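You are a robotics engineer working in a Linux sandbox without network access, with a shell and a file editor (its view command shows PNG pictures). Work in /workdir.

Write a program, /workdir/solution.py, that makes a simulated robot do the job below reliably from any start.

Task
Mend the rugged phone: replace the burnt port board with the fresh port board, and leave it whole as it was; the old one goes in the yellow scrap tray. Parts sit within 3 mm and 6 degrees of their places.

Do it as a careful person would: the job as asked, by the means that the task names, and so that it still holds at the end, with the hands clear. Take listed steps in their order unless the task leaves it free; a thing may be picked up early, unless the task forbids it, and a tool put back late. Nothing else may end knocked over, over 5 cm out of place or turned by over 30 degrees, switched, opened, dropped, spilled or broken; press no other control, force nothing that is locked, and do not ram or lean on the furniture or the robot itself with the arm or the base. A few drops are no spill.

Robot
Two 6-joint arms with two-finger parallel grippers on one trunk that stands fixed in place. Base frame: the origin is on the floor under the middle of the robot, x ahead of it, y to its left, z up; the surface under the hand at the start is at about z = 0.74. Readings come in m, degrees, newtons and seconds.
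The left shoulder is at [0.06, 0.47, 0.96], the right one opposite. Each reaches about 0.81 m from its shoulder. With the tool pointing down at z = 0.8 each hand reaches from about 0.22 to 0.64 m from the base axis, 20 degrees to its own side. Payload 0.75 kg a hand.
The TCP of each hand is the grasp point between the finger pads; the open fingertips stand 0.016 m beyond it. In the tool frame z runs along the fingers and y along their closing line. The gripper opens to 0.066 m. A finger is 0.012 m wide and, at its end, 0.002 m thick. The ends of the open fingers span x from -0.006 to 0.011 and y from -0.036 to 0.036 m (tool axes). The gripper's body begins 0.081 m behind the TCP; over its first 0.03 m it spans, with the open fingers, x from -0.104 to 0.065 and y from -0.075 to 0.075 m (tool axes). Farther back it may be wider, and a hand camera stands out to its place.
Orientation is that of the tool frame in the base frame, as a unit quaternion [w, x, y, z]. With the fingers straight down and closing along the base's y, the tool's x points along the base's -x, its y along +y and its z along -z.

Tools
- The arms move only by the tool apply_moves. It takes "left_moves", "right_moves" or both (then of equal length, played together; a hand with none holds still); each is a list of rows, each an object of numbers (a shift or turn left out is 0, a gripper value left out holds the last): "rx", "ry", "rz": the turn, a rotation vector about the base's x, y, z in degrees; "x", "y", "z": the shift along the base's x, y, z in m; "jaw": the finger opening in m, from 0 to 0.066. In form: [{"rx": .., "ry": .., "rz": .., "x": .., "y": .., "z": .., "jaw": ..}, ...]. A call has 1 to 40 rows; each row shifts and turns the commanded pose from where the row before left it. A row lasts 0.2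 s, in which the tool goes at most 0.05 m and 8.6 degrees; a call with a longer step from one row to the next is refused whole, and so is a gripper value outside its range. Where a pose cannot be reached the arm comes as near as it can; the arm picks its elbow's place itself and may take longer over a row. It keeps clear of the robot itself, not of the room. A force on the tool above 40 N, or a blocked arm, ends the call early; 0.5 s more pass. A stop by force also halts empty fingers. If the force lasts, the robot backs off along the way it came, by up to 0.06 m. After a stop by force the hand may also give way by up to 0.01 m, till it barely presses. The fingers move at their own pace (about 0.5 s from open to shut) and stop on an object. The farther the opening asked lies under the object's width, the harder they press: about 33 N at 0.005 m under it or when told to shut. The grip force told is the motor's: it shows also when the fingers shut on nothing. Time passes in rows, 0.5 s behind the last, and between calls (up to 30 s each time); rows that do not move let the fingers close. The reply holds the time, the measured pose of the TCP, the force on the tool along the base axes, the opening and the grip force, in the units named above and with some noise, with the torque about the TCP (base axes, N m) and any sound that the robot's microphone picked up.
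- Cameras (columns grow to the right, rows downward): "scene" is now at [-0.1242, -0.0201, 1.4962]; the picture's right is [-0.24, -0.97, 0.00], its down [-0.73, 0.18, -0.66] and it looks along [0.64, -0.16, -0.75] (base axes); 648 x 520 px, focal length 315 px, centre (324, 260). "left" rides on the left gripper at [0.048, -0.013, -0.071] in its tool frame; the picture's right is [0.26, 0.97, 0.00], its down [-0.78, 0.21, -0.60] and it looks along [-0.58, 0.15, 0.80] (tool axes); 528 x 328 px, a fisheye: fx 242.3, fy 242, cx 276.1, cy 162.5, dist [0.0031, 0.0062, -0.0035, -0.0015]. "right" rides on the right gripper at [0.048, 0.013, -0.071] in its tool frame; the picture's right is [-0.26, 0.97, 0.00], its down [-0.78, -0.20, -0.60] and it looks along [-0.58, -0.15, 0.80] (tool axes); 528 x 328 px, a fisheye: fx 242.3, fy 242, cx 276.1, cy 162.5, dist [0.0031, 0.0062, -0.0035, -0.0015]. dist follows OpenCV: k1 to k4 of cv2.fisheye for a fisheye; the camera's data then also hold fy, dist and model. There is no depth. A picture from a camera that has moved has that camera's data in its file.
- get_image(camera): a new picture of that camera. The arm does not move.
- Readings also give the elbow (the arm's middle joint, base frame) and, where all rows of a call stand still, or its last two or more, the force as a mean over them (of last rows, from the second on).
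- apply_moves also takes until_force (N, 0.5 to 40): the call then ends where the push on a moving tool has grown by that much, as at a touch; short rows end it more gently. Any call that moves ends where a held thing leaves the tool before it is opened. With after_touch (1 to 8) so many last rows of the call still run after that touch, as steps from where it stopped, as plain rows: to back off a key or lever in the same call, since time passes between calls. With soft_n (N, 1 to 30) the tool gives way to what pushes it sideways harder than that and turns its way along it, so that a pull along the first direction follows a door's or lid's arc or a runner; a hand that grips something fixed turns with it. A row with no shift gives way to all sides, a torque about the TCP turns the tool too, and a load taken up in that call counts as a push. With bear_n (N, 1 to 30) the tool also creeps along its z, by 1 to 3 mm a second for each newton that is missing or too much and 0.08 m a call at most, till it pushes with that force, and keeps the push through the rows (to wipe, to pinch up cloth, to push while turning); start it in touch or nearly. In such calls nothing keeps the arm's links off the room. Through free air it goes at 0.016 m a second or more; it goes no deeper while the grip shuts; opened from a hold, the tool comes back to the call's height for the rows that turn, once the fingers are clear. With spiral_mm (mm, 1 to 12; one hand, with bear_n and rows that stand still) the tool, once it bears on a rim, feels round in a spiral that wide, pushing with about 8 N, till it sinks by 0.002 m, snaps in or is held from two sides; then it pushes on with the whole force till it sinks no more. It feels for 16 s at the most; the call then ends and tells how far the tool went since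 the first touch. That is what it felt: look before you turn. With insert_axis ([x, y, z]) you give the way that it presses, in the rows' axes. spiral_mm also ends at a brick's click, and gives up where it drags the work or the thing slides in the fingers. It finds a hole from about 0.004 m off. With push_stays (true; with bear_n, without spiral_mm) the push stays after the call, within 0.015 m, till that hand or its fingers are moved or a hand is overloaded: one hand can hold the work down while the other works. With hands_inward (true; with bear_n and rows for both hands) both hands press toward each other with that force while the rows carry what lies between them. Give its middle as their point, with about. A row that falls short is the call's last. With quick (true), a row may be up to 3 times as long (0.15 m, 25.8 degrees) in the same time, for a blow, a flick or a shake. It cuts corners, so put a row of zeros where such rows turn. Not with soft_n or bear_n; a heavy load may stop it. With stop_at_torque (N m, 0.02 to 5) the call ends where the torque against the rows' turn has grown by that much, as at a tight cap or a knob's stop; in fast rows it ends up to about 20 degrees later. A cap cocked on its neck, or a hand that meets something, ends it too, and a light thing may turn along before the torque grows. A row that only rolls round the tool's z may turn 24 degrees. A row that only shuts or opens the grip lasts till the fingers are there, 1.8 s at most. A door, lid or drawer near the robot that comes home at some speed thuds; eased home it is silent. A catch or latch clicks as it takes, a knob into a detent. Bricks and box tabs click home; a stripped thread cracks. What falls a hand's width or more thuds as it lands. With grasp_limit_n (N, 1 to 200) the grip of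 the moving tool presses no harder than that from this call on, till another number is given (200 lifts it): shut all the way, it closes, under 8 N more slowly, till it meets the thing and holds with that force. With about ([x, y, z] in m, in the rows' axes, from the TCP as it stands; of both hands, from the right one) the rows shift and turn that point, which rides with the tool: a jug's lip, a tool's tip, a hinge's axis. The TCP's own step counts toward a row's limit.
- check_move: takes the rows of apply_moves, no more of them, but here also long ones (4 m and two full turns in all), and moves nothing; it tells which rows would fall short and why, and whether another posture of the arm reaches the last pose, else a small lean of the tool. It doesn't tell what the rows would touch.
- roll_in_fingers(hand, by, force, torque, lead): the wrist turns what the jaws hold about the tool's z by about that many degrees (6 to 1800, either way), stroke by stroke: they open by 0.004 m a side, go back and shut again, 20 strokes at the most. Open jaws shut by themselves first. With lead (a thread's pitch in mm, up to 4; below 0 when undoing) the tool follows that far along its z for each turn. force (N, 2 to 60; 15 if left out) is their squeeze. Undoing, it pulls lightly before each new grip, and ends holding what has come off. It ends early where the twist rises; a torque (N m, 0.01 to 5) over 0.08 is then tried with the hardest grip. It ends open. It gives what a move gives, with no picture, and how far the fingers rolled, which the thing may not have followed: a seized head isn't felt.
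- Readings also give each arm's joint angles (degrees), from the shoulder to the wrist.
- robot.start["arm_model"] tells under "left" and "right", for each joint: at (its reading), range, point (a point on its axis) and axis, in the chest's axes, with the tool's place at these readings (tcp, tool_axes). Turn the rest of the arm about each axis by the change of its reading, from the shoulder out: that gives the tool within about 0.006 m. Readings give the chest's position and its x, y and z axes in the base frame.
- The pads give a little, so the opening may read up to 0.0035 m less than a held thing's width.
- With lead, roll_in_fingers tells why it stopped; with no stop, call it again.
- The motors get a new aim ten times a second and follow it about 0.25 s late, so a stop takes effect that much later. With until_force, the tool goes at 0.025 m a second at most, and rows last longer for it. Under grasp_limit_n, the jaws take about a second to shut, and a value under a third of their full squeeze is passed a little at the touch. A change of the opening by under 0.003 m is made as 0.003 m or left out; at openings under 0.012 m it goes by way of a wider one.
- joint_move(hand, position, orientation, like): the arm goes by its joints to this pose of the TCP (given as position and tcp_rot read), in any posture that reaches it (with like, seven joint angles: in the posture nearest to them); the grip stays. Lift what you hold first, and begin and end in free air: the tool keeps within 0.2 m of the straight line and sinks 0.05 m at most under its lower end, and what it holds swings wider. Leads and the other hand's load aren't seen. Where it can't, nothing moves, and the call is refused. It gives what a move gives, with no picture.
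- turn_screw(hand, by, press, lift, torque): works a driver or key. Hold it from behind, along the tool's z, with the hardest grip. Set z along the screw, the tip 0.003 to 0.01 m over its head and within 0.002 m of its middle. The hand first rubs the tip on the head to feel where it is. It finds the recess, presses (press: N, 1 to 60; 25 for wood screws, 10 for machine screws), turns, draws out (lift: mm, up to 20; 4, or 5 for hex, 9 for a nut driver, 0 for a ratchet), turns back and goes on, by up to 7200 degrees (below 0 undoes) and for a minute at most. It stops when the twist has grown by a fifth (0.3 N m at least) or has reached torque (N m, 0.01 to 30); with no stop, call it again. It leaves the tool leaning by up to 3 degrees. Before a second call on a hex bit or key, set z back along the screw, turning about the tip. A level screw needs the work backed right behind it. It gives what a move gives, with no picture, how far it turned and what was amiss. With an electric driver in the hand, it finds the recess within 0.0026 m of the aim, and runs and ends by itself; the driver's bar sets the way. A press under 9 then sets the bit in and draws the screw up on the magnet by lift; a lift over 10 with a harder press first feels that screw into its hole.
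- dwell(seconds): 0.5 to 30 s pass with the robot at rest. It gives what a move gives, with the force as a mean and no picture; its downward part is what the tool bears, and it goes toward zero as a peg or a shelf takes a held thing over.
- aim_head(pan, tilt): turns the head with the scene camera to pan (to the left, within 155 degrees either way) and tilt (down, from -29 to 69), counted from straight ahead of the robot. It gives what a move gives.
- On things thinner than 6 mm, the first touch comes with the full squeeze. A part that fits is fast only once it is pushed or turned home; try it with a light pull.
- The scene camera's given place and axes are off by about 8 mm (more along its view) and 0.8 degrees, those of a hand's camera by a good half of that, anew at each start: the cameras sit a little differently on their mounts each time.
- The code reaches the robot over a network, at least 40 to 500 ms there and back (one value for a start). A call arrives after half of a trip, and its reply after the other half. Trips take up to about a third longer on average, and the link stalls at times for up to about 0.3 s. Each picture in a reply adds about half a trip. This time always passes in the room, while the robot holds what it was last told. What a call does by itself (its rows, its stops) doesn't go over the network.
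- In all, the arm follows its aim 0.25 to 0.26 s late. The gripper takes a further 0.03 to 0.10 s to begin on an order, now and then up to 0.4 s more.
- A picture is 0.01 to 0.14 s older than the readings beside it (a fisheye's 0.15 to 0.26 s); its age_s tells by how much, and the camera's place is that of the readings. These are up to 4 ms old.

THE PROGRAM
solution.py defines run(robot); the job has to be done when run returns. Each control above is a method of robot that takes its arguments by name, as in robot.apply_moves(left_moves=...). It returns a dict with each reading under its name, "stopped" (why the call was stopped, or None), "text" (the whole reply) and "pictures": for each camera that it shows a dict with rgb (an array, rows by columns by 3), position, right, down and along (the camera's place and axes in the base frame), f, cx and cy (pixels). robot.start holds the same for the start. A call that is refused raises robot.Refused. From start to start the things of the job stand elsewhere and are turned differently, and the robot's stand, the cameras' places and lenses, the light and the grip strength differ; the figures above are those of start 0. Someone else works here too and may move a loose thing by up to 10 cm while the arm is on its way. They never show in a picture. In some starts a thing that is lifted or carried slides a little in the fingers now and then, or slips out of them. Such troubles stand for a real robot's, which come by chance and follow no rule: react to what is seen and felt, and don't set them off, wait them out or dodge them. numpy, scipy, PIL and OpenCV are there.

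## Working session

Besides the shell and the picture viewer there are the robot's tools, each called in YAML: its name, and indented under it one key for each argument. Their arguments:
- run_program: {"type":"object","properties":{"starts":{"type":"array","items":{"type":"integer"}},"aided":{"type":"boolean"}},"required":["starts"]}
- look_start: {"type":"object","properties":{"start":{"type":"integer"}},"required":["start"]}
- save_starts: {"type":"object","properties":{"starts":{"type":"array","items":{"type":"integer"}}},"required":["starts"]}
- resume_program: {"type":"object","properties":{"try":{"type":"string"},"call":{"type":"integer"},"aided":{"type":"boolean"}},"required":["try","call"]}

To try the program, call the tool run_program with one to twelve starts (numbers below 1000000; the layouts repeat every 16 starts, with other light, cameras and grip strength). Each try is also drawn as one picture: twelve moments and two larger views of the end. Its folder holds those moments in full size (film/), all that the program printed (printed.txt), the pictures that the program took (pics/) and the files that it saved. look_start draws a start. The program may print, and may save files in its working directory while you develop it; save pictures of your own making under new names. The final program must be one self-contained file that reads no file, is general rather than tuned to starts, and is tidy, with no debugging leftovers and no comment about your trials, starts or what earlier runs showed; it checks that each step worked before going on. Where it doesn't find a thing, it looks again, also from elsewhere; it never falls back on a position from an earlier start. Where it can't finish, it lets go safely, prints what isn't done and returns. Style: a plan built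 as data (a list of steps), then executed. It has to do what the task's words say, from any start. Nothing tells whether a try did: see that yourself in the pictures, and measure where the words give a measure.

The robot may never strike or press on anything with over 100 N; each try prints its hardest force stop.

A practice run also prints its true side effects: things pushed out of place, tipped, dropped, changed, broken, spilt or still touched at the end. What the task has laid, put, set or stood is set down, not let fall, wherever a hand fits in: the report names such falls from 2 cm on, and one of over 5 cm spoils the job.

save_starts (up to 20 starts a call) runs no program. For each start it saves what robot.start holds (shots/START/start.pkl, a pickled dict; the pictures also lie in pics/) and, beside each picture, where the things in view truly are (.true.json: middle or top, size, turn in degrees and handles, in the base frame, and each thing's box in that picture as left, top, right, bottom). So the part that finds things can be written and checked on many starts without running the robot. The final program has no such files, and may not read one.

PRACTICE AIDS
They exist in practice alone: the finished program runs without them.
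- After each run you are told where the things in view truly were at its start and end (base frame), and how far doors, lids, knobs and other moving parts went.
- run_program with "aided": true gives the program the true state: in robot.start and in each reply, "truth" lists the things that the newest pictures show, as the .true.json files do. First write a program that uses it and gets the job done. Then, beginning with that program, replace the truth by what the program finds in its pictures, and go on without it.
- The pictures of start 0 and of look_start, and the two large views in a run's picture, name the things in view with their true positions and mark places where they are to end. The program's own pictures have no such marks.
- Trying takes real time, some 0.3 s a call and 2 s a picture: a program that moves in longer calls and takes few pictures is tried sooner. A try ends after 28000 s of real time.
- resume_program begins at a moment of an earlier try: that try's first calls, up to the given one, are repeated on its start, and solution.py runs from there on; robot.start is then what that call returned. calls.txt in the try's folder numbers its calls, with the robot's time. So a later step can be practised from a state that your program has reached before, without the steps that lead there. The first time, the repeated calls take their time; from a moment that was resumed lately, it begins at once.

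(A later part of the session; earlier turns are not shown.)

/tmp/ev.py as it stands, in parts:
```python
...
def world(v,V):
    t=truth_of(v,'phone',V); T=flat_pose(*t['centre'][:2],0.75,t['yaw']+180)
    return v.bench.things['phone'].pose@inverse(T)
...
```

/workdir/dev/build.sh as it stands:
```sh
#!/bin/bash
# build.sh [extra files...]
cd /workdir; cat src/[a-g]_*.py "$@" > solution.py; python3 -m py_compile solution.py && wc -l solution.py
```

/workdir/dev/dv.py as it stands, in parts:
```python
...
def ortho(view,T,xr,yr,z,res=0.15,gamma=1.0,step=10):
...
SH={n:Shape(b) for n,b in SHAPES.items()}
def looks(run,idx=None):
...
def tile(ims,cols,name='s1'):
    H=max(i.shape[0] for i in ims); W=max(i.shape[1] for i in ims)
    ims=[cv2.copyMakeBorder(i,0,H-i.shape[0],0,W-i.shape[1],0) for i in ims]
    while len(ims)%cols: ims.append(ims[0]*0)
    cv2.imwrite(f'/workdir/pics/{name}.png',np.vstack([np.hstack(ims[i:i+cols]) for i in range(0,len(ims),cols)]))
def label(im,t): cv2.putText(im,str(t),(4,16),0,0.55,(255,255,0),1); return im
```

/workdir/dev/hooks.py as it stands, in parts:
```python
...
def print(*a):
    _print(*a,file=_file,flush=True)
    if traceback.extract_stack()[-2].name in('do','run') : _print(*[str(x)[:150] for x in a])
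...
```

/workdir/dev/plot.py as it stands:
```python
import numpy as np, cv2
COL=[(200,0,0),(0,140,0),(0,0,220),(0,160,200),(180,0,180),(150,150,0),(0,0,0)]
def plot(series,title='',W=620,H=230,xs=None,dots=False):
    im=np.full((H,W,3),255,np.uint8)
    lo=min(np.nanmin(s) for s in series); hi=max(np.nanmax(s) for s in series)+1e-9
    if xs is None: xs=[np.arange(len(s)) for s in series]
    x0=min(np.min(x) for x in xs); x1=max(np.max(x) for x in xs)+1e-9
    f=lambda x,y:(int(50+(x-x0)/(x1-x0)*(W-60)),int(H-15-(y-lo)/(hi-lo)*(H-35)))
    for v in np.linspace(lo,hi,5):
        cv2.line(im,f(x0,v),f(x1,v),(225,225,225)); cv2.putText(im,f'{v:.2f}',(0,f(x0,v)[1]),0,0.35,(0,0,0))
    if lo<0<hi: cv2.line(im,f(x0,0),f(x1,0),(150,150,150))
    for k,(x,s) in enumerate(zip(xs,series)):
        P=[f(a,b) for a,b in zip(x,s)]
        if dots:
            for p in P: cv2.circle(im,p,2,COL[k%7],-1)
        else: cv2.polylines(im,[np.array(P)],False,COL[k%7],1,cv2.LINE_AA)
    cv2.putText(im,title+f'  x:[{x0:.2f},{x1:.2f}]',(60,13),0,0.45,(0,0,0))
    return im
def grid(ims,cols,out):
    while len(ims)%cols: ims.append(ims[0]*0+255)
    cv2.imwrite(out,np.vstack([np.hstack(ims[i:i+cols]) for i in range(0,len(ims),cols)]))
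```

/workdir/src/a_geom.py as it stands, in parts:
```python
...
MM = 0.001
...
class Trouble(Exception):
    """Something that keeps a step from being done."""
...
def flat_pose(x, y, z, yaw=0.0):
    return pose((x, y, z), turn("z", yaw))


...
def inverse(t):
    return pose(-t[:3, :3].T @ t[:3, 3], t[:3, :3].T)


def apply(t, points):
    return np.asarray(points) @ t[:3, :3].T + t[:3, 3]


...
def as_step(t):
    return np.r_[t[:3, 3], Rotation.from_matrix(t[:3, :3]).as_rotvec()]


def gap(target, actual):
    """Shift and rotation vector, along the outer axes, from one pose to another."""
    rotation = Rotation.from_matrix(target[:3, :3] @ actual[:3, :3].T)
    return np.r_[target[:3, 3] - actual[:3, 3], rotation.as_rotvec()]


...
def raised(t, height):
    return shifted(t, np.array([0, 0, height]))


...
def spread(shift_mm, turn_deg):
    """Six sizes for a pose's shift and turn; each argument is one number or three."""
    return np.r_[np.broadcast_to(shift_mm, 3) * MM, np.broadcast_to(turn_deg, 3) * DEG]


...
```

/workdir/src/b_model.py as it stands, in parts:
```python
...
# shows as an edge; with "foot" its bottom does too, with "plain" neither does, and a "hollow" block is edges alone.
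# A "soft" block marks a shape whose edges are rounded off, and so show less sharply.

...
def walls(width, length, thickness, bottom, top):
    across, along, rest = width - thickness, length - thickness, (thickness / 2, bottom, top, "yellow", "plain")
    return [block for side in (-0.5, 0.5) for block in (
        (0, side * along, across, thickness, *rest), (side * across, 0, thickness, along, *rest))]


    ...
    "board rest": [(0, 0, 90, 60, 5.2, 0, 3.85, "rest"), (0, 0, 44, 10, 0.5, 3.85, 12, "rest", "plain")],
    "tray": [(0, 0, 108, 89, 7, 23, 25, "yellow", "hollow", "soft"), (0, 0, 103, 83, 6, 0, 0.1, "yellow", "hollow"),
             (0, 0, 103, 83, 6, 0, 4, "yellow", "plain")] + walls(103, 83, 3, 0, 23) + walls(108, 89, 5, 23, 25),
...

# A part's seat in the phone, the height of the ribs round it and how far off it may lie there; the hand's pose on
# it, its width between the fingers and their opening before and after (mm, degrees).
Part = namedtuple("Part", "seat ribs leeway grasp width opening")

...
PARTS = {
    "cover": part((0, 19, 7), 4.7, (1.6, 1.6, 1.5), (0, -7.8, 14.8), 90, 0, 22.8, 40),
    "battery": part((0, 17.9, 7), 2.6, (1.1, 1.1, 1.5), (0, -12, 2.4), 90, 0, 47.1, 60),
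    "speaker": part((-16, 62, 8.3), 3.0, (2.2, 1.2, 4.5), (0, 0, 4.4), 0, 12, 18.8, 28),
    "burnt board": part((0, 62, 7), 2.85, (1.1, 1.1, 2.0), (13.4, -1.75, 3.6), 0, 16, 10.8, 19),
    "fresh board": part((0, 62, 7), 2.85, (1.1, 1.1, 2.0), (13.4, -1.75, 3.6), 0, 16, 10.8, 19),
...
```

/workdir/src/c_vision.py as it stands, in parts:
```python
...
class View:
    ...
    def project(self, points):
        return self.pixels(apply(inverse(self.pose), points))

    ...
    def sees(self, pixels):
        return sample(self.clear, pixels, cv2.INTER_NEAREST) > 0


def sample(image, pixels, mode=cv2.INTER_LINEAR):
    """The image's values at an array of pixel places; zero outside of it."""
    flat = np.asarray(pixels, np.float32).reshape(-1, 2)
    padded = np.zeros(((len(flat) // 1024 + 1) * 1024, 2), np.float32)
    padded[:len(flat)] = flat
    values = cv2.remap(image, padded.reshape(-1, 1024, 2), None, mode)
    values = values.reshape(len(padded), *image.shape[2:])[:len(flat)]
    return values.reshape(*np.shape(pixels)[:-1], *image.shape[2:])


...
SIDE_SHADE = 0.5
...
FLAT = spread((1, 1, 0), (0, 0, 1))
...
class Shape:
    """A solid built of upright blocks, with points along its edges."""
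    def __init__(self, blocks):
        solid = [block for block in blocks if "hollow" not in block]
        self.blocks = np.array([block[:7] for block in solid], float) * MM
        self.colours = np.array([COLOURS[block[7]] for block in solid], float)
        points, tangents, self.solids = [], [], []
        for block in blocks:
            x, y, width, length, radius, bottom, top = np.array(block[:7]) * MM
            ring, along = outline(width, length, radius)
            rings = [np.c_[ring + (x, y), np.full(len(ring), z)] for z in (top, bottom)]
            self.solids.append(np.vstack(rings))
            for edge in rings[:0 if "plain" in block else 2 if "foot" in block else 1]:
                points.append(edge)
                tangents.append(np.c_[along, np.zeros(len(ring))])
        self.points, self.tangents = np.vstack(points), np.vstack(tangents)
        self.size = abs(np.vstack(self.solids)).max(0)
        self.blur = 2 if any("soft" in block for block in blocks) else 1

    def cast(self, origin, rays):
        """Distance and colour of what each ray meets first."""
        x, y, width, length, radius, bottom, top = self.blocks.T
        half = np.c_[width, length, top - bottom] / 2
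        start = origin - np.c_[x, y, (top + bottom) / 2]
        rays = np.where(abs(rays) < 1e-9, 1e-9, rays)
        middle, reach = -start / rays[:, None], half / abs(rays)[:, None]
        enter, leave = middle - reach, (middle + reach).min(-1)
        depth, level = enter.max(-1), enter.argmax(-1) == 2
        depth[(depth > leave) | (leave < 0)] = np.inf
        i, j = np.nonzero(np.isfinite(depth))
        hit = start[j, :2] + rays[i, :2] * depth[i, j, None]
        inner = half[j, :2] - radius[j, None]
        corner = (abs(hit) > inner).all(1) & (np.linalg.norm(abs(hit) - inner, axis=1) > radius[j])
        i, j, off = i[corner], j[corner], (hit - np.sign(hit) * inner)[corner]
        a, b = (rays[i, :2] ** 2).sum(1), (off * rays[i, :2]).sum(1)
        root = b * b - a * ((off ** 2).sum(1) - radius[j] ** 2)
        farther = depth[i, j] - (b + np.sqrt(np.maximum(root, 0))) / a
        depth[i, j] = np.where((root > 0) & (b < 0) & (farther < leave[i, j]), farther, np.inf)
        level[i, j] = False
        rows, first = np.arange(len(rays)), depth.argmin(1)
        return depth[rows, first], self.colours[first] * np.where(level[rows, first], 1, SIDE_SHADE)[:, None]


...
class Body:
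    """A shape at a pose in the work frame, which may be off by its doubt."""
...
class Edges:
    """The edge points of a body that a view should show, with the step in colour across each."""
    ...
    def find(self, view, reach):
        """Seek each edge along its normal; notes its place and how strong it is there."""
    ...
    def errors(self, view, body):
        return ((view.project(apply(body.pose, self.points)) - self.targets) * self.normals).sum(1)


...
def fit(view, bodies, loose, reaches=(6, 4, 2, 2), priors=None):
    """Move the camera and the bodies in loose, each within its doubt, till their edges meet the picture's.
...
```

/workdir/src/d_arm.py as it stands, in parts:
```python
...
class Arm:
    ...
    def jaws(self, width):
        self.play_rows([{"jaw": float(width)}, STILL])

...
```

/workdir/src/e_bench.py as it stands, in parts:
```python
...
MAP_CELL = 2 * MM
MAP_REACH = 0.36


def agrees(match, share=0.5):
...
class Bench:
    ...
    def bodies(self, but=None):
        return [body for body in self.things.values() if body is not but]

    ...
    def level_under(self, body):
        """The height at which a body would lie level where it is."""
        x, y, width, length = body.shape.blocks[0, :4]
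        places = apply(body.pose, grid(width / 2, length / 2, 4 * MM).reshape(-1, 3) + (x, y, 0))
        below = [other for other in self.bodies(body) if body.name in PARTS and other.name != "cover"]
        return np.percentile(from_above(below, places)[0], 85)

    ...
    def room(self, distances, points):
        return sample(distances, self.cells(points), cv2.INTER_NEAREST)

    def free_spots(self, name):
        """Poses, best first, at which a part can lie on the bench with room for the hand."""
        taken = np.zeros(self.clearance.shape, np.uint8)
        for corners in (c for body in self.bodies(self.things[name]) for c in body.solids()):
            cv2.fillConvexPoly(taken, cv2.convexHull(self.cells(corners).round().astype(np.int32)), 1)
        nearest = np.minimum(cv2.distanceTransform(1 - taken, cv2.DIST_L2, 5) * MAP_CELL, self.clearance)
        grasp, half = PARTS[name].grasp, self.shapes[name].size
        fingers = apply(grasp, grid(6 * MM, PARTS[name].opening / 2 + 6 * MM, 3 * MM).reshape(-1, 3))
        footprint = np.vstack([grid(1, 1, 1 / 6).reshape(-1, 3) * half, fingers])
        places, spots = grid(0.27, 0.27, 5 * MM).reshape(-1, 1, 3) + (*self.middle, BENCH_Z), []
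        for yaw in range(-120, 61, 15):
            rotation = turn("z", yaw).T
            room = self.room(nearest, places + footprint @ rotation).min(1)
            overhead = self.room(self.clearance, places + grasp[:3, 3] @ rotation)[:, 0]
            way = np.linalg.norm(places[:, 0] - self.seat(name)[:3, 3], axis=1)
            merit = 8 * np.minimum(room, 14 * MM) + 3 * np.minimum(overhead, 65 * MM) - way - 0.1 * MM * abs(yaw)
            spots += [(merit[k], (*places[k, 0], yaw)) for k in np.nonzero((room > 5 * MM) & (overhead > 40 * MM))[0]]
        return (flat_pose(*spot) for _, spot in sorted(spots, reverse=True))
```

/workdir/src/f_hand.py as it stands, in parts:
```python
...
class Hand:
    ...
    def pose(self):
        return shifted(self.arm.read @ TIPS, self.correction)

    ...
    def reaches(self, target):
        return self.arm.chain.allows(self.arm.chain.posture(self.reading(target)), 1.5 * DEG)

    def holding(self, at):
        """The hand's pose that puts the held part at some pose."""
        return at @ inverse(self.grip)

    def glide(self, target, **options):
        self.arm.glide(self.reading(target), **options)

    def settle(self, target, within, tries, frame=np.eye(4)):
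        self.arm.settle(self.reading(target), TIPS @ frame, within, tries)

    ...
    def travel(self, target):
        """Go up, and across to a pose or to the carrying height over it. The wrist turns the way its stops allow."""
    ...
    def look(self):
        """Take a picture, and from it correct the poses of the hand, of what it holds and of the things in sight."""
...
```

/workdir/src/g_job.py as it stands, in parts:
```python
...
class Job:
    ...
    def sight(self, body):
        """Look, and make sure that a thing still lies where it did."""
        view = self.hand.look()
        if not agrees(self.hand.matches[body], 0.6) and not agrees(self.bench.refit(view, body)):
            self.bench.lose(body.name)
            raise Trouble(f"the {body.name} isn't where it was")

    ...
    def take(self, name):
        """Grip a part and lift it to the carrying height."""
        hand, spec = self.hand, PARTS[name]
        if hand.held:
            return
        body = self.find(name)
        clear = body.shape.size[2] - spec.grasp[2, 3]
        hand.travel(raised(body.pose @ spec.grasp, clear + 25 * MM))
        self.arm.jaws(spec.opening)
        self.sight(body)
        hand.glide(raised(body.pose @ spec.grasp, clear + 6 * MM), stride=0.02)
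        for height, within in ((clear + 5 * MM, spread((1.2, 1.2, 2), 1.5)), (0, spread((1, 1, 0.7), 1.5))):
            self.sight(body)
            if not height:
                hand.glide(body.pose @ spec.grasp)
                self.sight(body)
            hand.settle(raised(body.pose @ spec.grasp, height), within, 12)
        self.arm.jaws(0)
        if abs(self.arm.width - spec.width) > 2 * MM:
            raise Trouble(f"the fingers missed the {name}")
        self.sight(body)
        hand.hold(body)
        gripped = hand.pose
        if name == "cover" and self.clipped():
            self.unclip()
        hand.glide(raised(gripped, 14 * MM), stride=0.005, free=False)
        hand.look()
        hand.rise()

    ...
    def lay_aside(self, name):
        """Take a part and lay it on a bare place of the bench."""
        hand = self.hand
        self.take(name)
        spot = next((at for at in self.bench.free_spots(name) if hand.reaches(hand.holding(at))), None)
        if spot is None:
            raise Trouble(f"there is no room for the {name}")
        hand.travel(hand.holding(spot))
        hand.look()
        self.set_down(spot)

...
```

View /workdir/pics/s1.png

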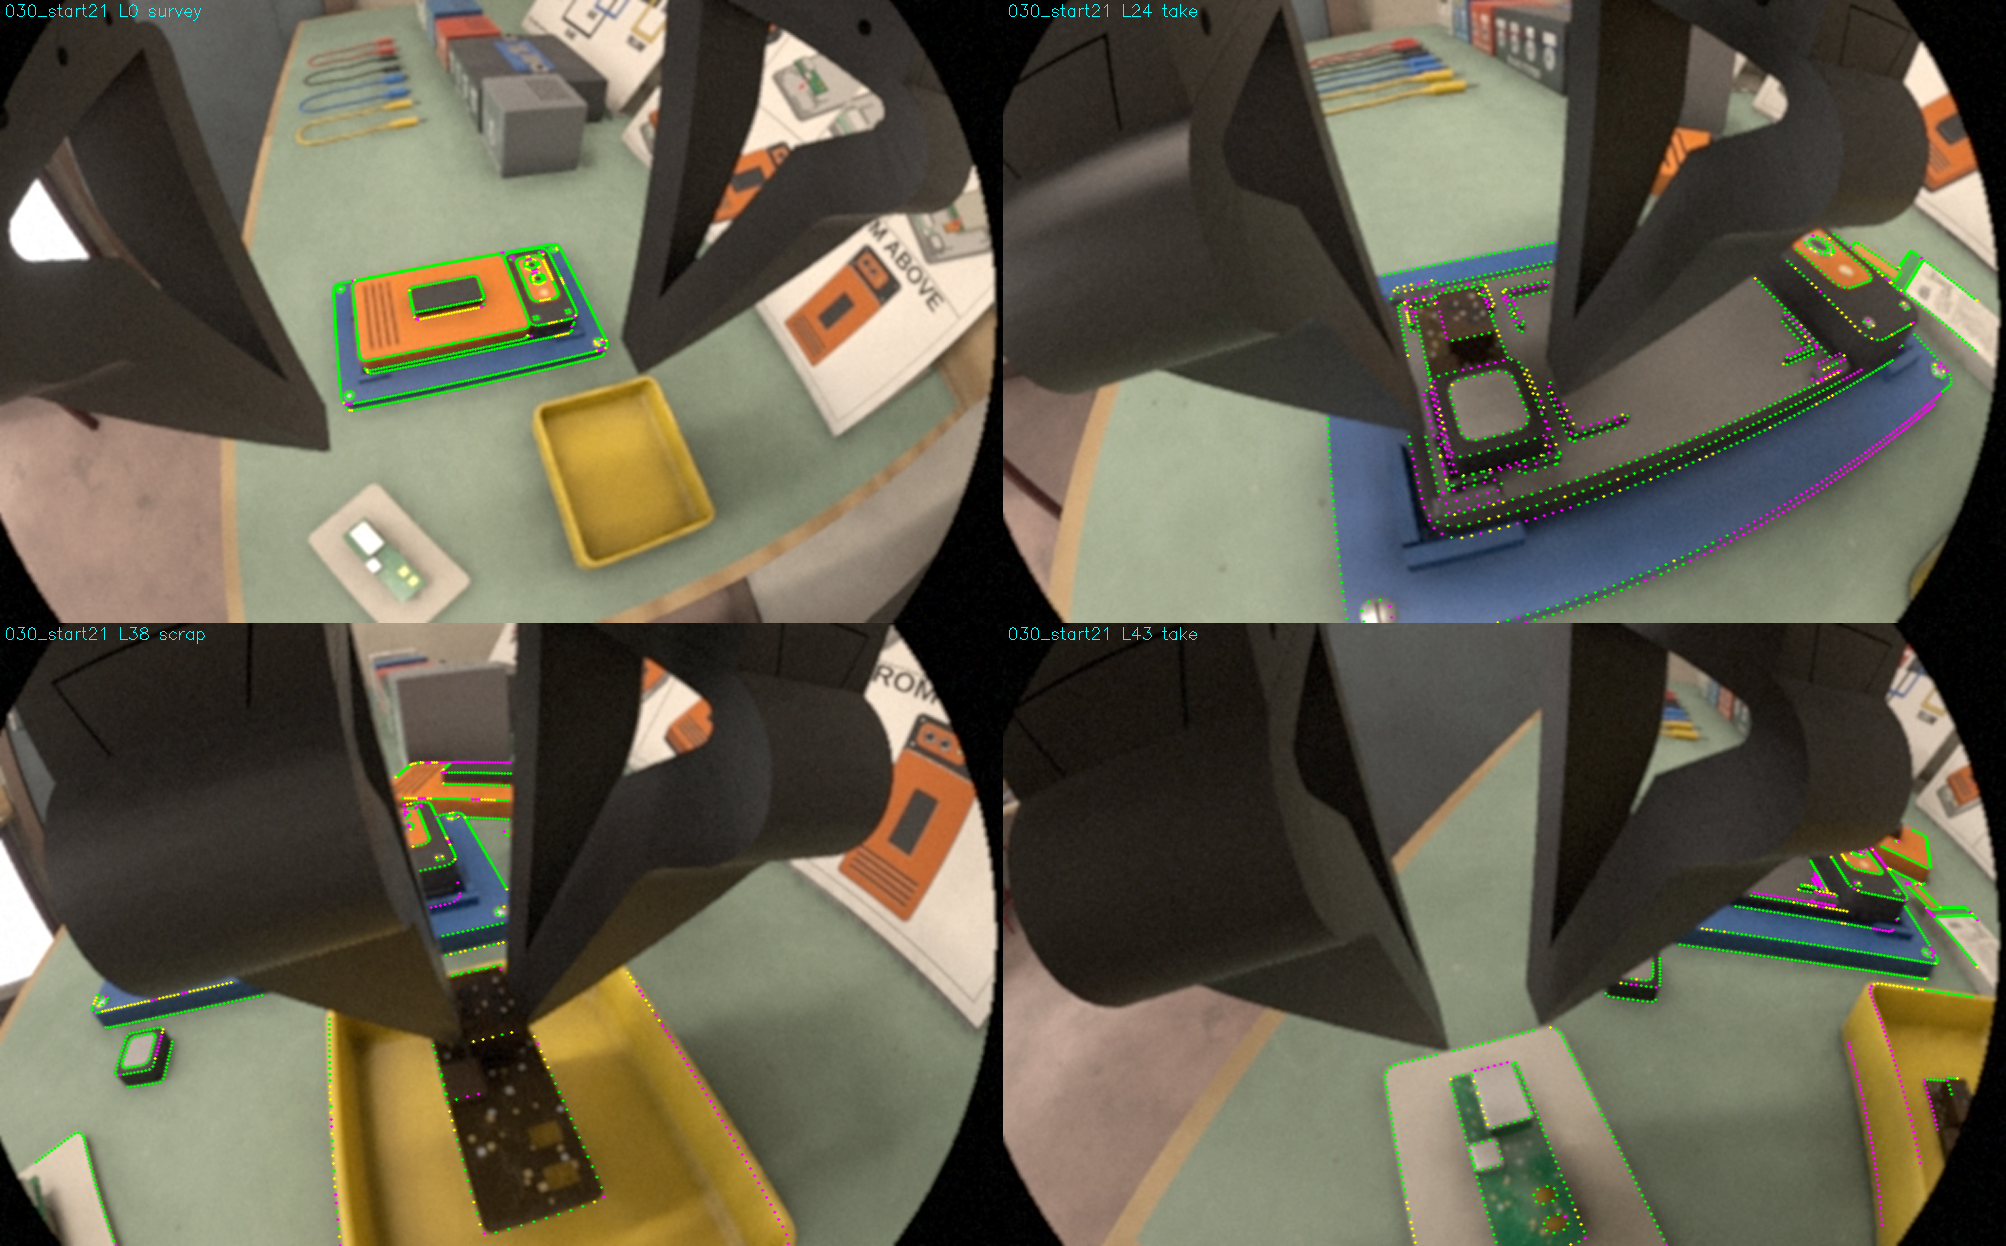

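```bash
cd /workdir && cat > /tmp/a.py <<'EOF'
__name__='x'
exec(open('/tmp/ev.py').read())
V=looks('030_start21',[0,1,28,31,38,41,43,44]); ims=[]
for v in V:
    W=world(V[0],V); W=v.bench.things['holder'].pose@inverse(flat_pose(0.5,-0.135,0.74,0)); T=W@flat_pose(0.35,-0.205,0.74,0)
    if 'tray' in v.bench.things: print(v.tag,as_step(inverse(T)@v.bench.things['tray'].pose)/spread(1,1), apply(inverse(T),v.pose[:3,3])/MM)
    im=ortho(v,T,(-70,70),(-60,60),23.5,res=0.29,step=20)
    for w,l,c in ((110,90,(255,0,255)),(100,80,(255,255,0))):
        cv2.rectangle(im,(int((70-w/2)/0.29),int((60-l/2)/0.29)),(int((70+w/2)/0.29),int((60+l/2)/0.29)),c,1)
    ims.append(label(im,v.tag))
tile(ims,4)
EOF
python3 /tmp/a.py
```

```text
Traceback (most recent call last):
  File "/tmp/a.py", line 2, in <module>
    exec(open('/tmp/ev.py').read())
    ~~~~^^^^^^^^^^^^^^^^^^^^^^^^^^^
  File "<string>", line 2, in <module>
NameError: name 'likeness' is not defined. Did you mean: 'license'?
```

View /workdir/pics/s1.png

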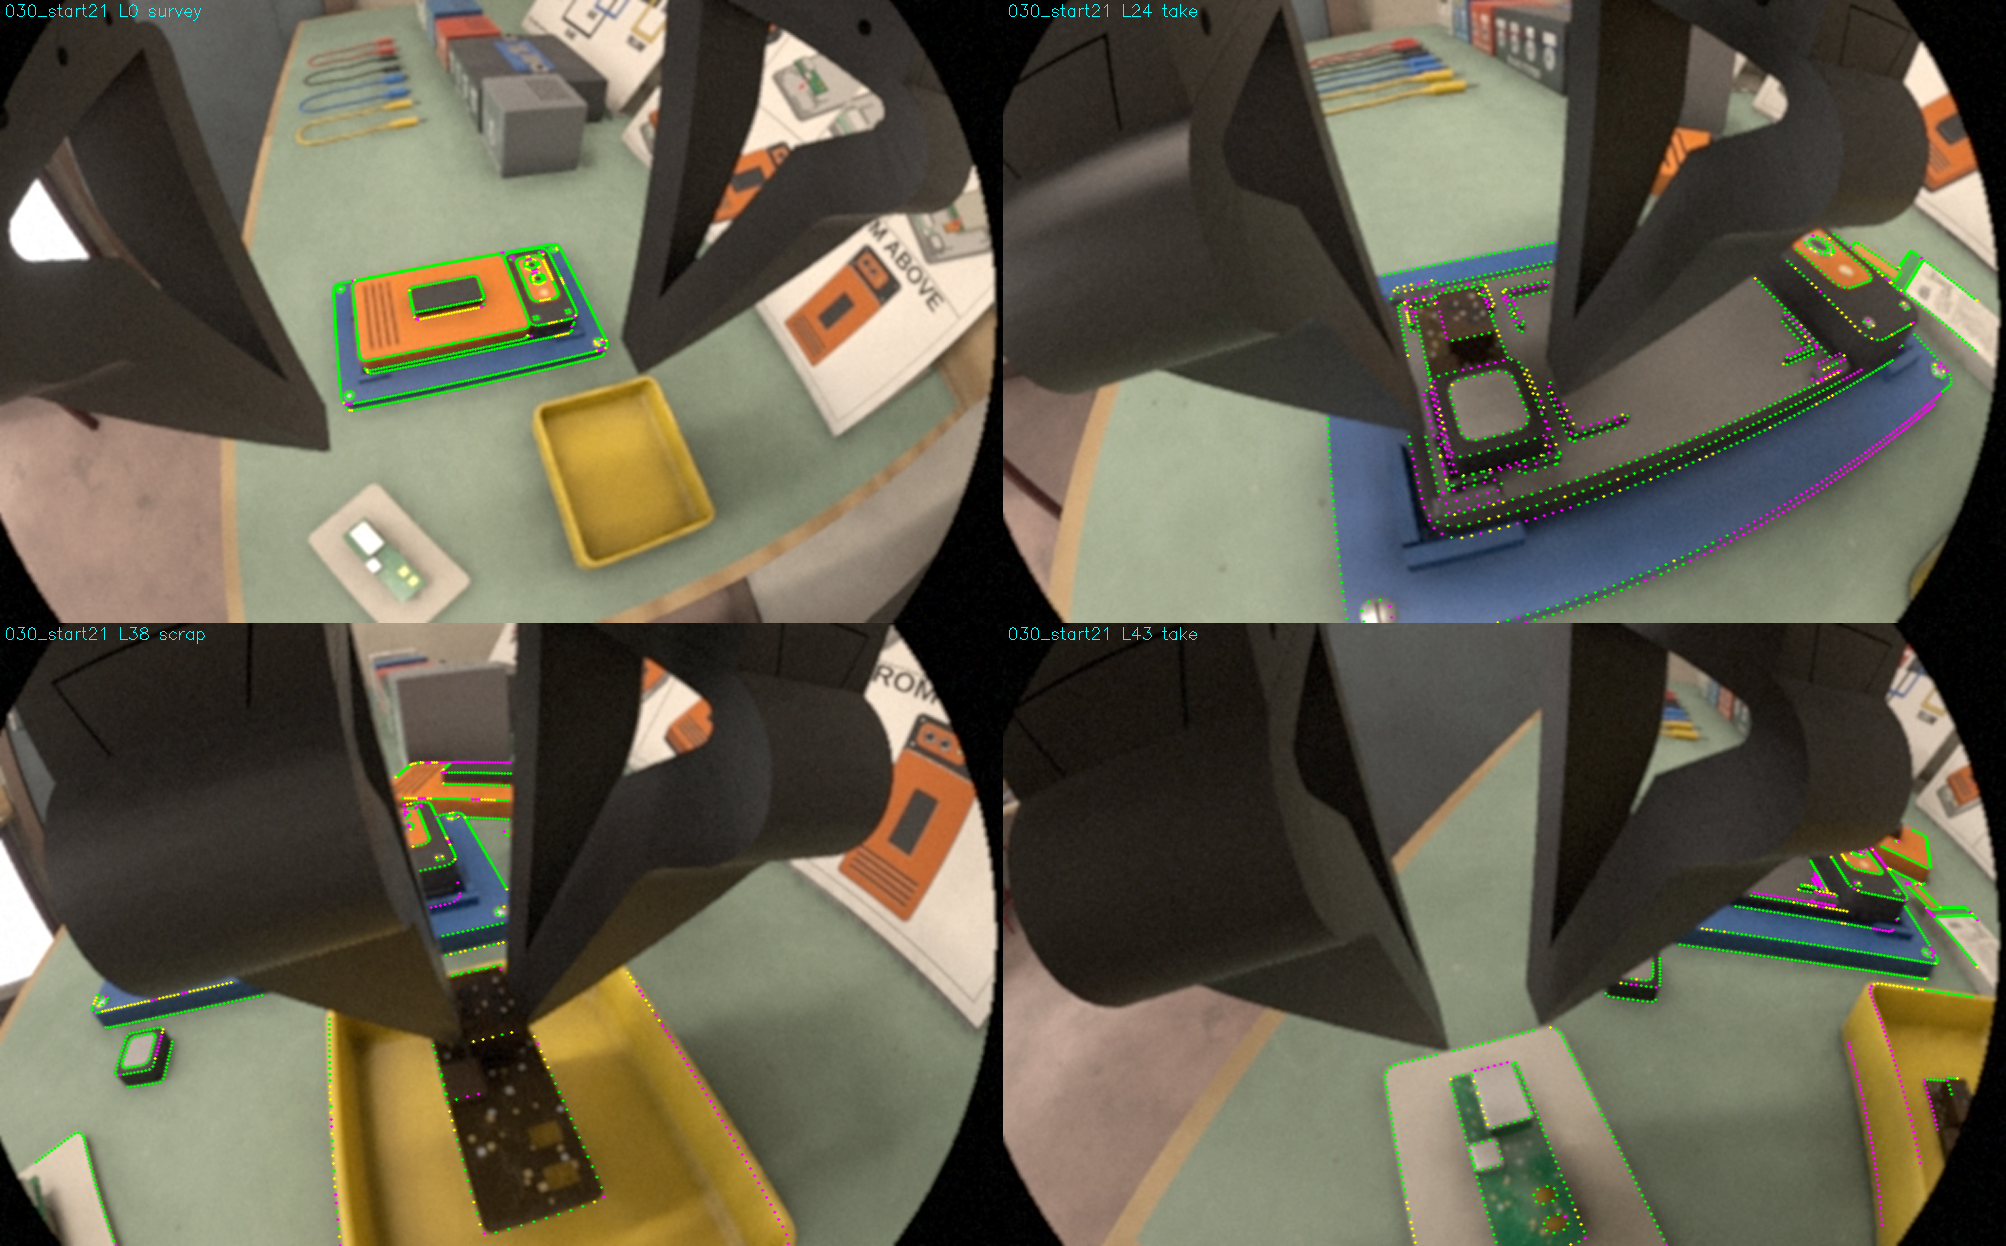

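```bash
cd /workdir && cat >> dev/dv.py <<'EOF'
KEY={'fresh board':'fresh port board','burnt board':'burnt port board','speaker':'speaker module','battery':'large battery','cover':'orange back cover','phone':'rugged phone','tray':'yellow scrap tray','board rest':'board rest'}
def truth_of(v,name,V=()):
    for u in [v,*V]:
        for t in u.L['truth'] or []:
            if t['name']==KEY[name] and 'centre' in t: return t
EOF
sed -i "1,2d" /tmp/a.py; sed -i "1i exec(open('dev/dv.py').read())" /tmp/a.py; sed -i "s/W=world(V\[0\],V); //" /tmp/a.py; python3 /tmp/a.py
```

```text
030_start21 L1 find [-2.092  3.398  0.    -0.    -0.    -0.491] [-148.503  170.08   205.851]
030_start21 L28 lay_aside [-1.365  2.351  0.    -0.    -0.    -0.861] [  4.909 143.869 124.827]
030_start21 L31 set_down [-0.838  2.068  0.    -0.    -0.    -0.769] [  8.593 141.121 130.015]
030_start21 L38 scrap [-0.847  0.573  0.    -0.    -0.    -1.119] [-48.44   16.034 120.293]
030_start21 L41 set_down [-0.822 -0.659  0.    -0.    -0.    -0.561] [-48.979  12.176 127.209]
030_start21 L43 take [-0.949 -0.761  0.    -0.    -0.    -0.333] [-68.589 143.114 124.793]
030_start21 L44 take [-0.854 -0.544  0.    -0.    -0.    -0.336] [-65.449 142.657  96.37 ]
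```

View /workdir/pics/s1.png

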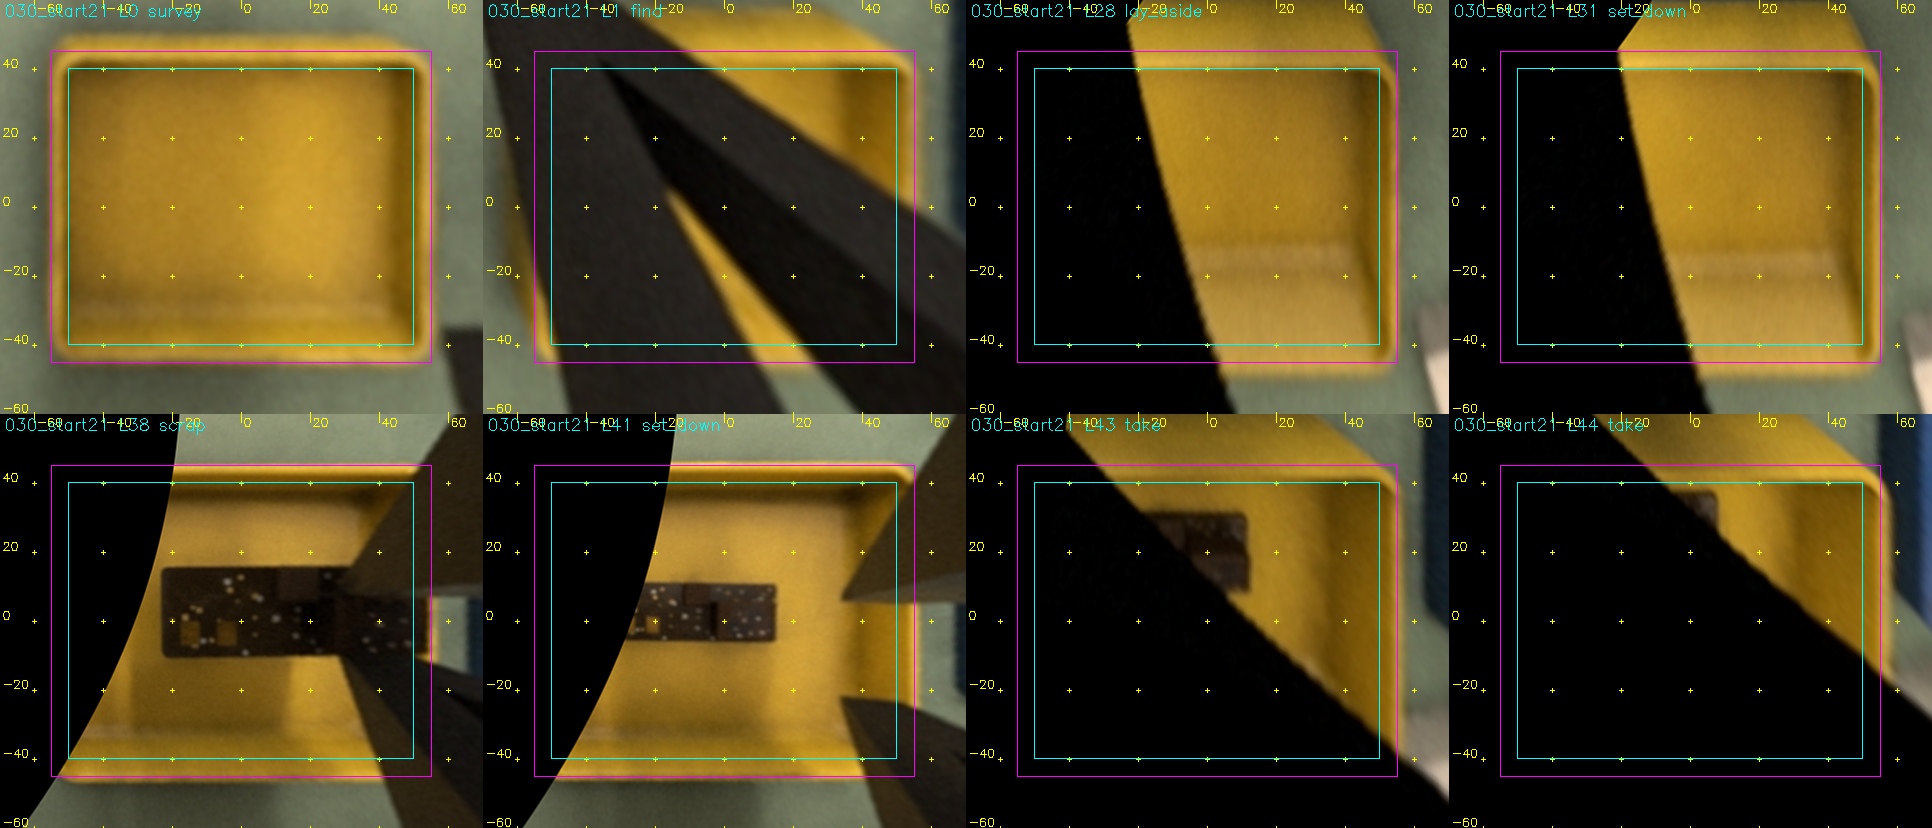

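```bash
cd /workdir && python3 - <<'EOF'
s=open('src/c_vision.py').read()
s=s.replace('''        self.blur = 2 if any("soft" in block for block in blocks) else 1
''','''        self.blur, self.shade = (2, 1) if any("soft" in block for block in blocks) else (1, SIDE_SHADE)
''').replace("np.where(level[rows, first], 1, SIDE_SHADE)","np.where(level[rows, first], 1, self.shade)")
s=s.replace("return values.reshape(*np.shape(pixels)[:-1], *image.shape[2:])","return values.reshape(np.shape(pixels)[:-1] + image.shape[2:])")
open('src/c_vision.py','w').write(s)
EOF
cat > /tmp/a.py <<'EOF'
exec(open('dev/dv.py').read())
V=[]
for r in ['030_start21','030_start16']+[f'029_start{s}' for s in range(16,24)]:
    U=looks(r); t=truth_of(U[0],'tray',U); p=truth_of(U[0],'phone',U)
    for v in U:
        v.T=v.bench.things['holder'].pose@inverse(flat_pose(*p['centre'][:2],0.74,0))@flat_pose(*t['centre'][:2],0.74,t['yaw'])
        if v.sees(v.project(apply(v.T,SH['tray'].points))).sum()>80 and not v.L['held']: V.append(v)
print(len(V))
def model(w,l,r,top,fw,fl):
    return Shape([(0,0,w,l,r,0,top,'yellow','hollow','soft'),(0,0,fw,fl,r,0,4,'yellow','foot')]+walls(fw,fl,4,0,top-2)+walls(w,l,5,top-2,top))
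def score(P):
    sh=model(*P); out=[]
    for v in V:
        b=Body(sh,v.T); B=[x for x in v.bench.bodies() if x.name!='tray']+[b]
        e=Edges(v,b,B); e.find(v,4); er=e.errors(v,b); out.append((np.exp(-er**2/2/1.2**2)*(e.weights>0)).mean())
    return np.mean(out),np.min(out)
P=np.array([110,90,7,25,108,88.]); best=score(P); print(best)
for st in (1,1,0.5):
    for k in range(6):
        for d in (st,-st):
            while True:
                Q=P.copy(); Q[k]+=d; s=score(Q)
                if s[0]>best[0]+1e-3: P,best=Q,s
                else: break
    print(P,best)
EOF
python3 /tmp/a.py
```

```text
58
(np.float64(0.45376463299083464), np.float64(0.10067760313319331))
[106.  86.   7.  25. 105.  84.] (np.float64(0.7449193543763593), np.float64(0.4301744565598354))
[106.  86.   8.  25. 105.  84.] (np.float64(0.7507639588178551), np.float64(0.42772374067621605))
[105.5  86.    8.   25.  105.   84. ] (np.float64(0.7538401555474448), np.float64(0.430244500874895))
```

```bash
cd /workdir && python3 - <<'EOF'
s=open('/tmp/a.py').read()
s=s[:s.index('def score')]+'''
for P in ([107,87,8,25,105,85],[106,86,8,25,105,84],[108,88,8,25,106,85]):
  for simple in (0,1):
    sh=model(*P); out=[]
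    if simple: sh=Shape([(0,0,P[0],P[1],8,0,25,'yellow','foot','soft','hollow'),(0,0,P[0],P[1],8,0,4,'yellow','plain')]+walls(P[0],P[1],4,0,25))
    for v in V:
        b=Body(sh,v.T); B=[x for x in v.bench.bodies() if x.name!='tray']+[b]
        m=fit(v,B,{b:FLAT})[b]; out.append((m.share,np.linalg.norm(gap(b.pose,v.T)[:2])/MM))
    print(P,simple,np.percentile(out,[0,10,50,90,100],axis=0).T.round(2).tolist())
'''
open('/tmp/b.py','w').write(s)
EOF
python3 /tmp/b.py
```

```text
58
[107, 87, 8, 25, 105, 85] 0 [[0.73, 0.91, 0.99, 1.0, 1.0], [0.12, 0.26, 0.64, 1.44, 1.67]]
[107, 87, 8, 25, 105, 85] 1 [[0.62, 0.73, 0.99, 1.0, 1.0], [0.12, 0.19, 0.49, 0.91, 1.5]]
[106, 86, 8, 25, 105, 84] 0 [[0.53, 0.9, 0.99, 1.0, 1.0], [0.09, 0.21, 0.51, 1.27, 1.52]]
[106, 86, 8, 25, 105, 84] 1 [[0.52, 0.76, 1.0, 1.0, 1.0], [0.0, 0.1, 0.36, 0.75, 1.16]]
[108, 88, 8, 25, 106, 85] 0 [[0.77, 0.91, 0.99, 1.0, 1.0], [0.12, 0.28, 0.81, 1.44, 1.64]]
[108, 88, 8, 25, 106, 85] 1 [[0.6, 0.66, 0.96, 1.0, 1.0], [0.17, 0.32, 0.6, 0.96, 1.71]]
```

```bash
cd /workdir && python3 - <<'EOF'
s=open('src/b_model.py').read()
i=s.index('    "tray": [('); j=s.index('}\n\n# A part')
s=s[:i]+'''    "tray": [(0, 0, 108, 88, 8, 0, 25, "yellow", "hollow", "soft"), (0, 0, 106, 85, 8, 0, 4, "yellow", "foot")]
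    + walls(106, 85, 4, 0, 23) + walls(108, 88, 5, 23, 25),
'''+s[j:]
s=s.replace('# A "soft" block marks a shape whose edges are rounded off, and so show less sharply.','# A "soft" block marks a shape that is rounded off, so that only its outline shows, and less sharply.')
open('src/b_model.py','w').write(s)
s=open('src/e_bench.py').read()
s=s.replace('''        below = [other for other in self.bodies(body) if body.name in PARTS and other.name != "cover"]
''','''        below = [other for other in self.bodies(body) if body.name in PARTS or other.name == "holder"]
        below = [other for other in below if other.name != "cover"]
''')
s=s.replace('''    def free_spots(self, name):
        """Poses, best first, at which a part can lie on the bench with room for the hand."""''','''    def free_spots(self, name, shoulder):
        """Poses, best first, at which a part can lie on the bench with room for the hand and within its reach."""''')
s=s.replace('''            overhead = self.room(self.clearance, places + grasp[:3, 3] @ rotation)[:, 0]
''','''            tips = places[:, 0] + grasp[:3, 3] @ rotation
            overhead = self.room(self.clearance, tips) * (np.linalg.norm((tips - shoulder)[:, :2], axis=1) < ARM_REACH)
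''')
s=s.replace("MAP_REACH = 0.36\n","MAP_REACH = 0.36\nARM_REACH = 0.58\n")
open('src/e_bench.py','w').write(s)
s=open('src/g_job.py').read()
i=s.index('        clear = body.shape.size[2]'); j=s.index('        if abs(self.arm.width - spec.width)')
s=s[:i]+'''        clear = body.shape.size[2] - spec.grasp[2, 3]
        over = lambda height: raised(body.pose @ spec.grasp, height)
        hand.travel(over(clear + 25 * MM))
        self.arm.jaws(spec.opening)
        self.sight(body)
        hand.glide(over(clear + 6 * MM), stride=0.02)
        self.sight(body)
        hand.settle(over(clear + 5 * MM), spread((1.2, 1.2, 2), 1.5), 12)
        self.sight(body)
        grasp = over(0)
        hand.glide(raised(grasp, 2.5 * MM))
        hand.look()
        hand.settle(raised(grasp, 2 * MM), spread((1.2, 1.2, 1), 1.5), 6)
        self.arm.jaws(spec.width + 3.7 * MM)
        hand.settle(grasp, spread((1.5, 1.5, 0.7), 1.5), 3)
        self.arm.jaws(0)
'''+s[j:]
s=s.replace('''        self.take(name)
        spot = next((at for at in self.bench.free_spots(name) if hand.reaches(hand.holding(at))), None)
        if spot is None:
            raise Trouble(f"there is no room for the {name}")
''','''        spots = self.bench.free_spots(self.find(name).name, self.arm.chain.points[0])
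        spot = next((at for at in spots if hand.reaches(at @ PARTS[name].grasp)), None)
        if spot is None:
            raise Trouble(f"there is no room for the {name}")
        self.take(name)
''')
open('src/g_job.py','w').write(s)
EOF
dev/build.sh dev/hooks.py
```

```text
1417 solution.py
```

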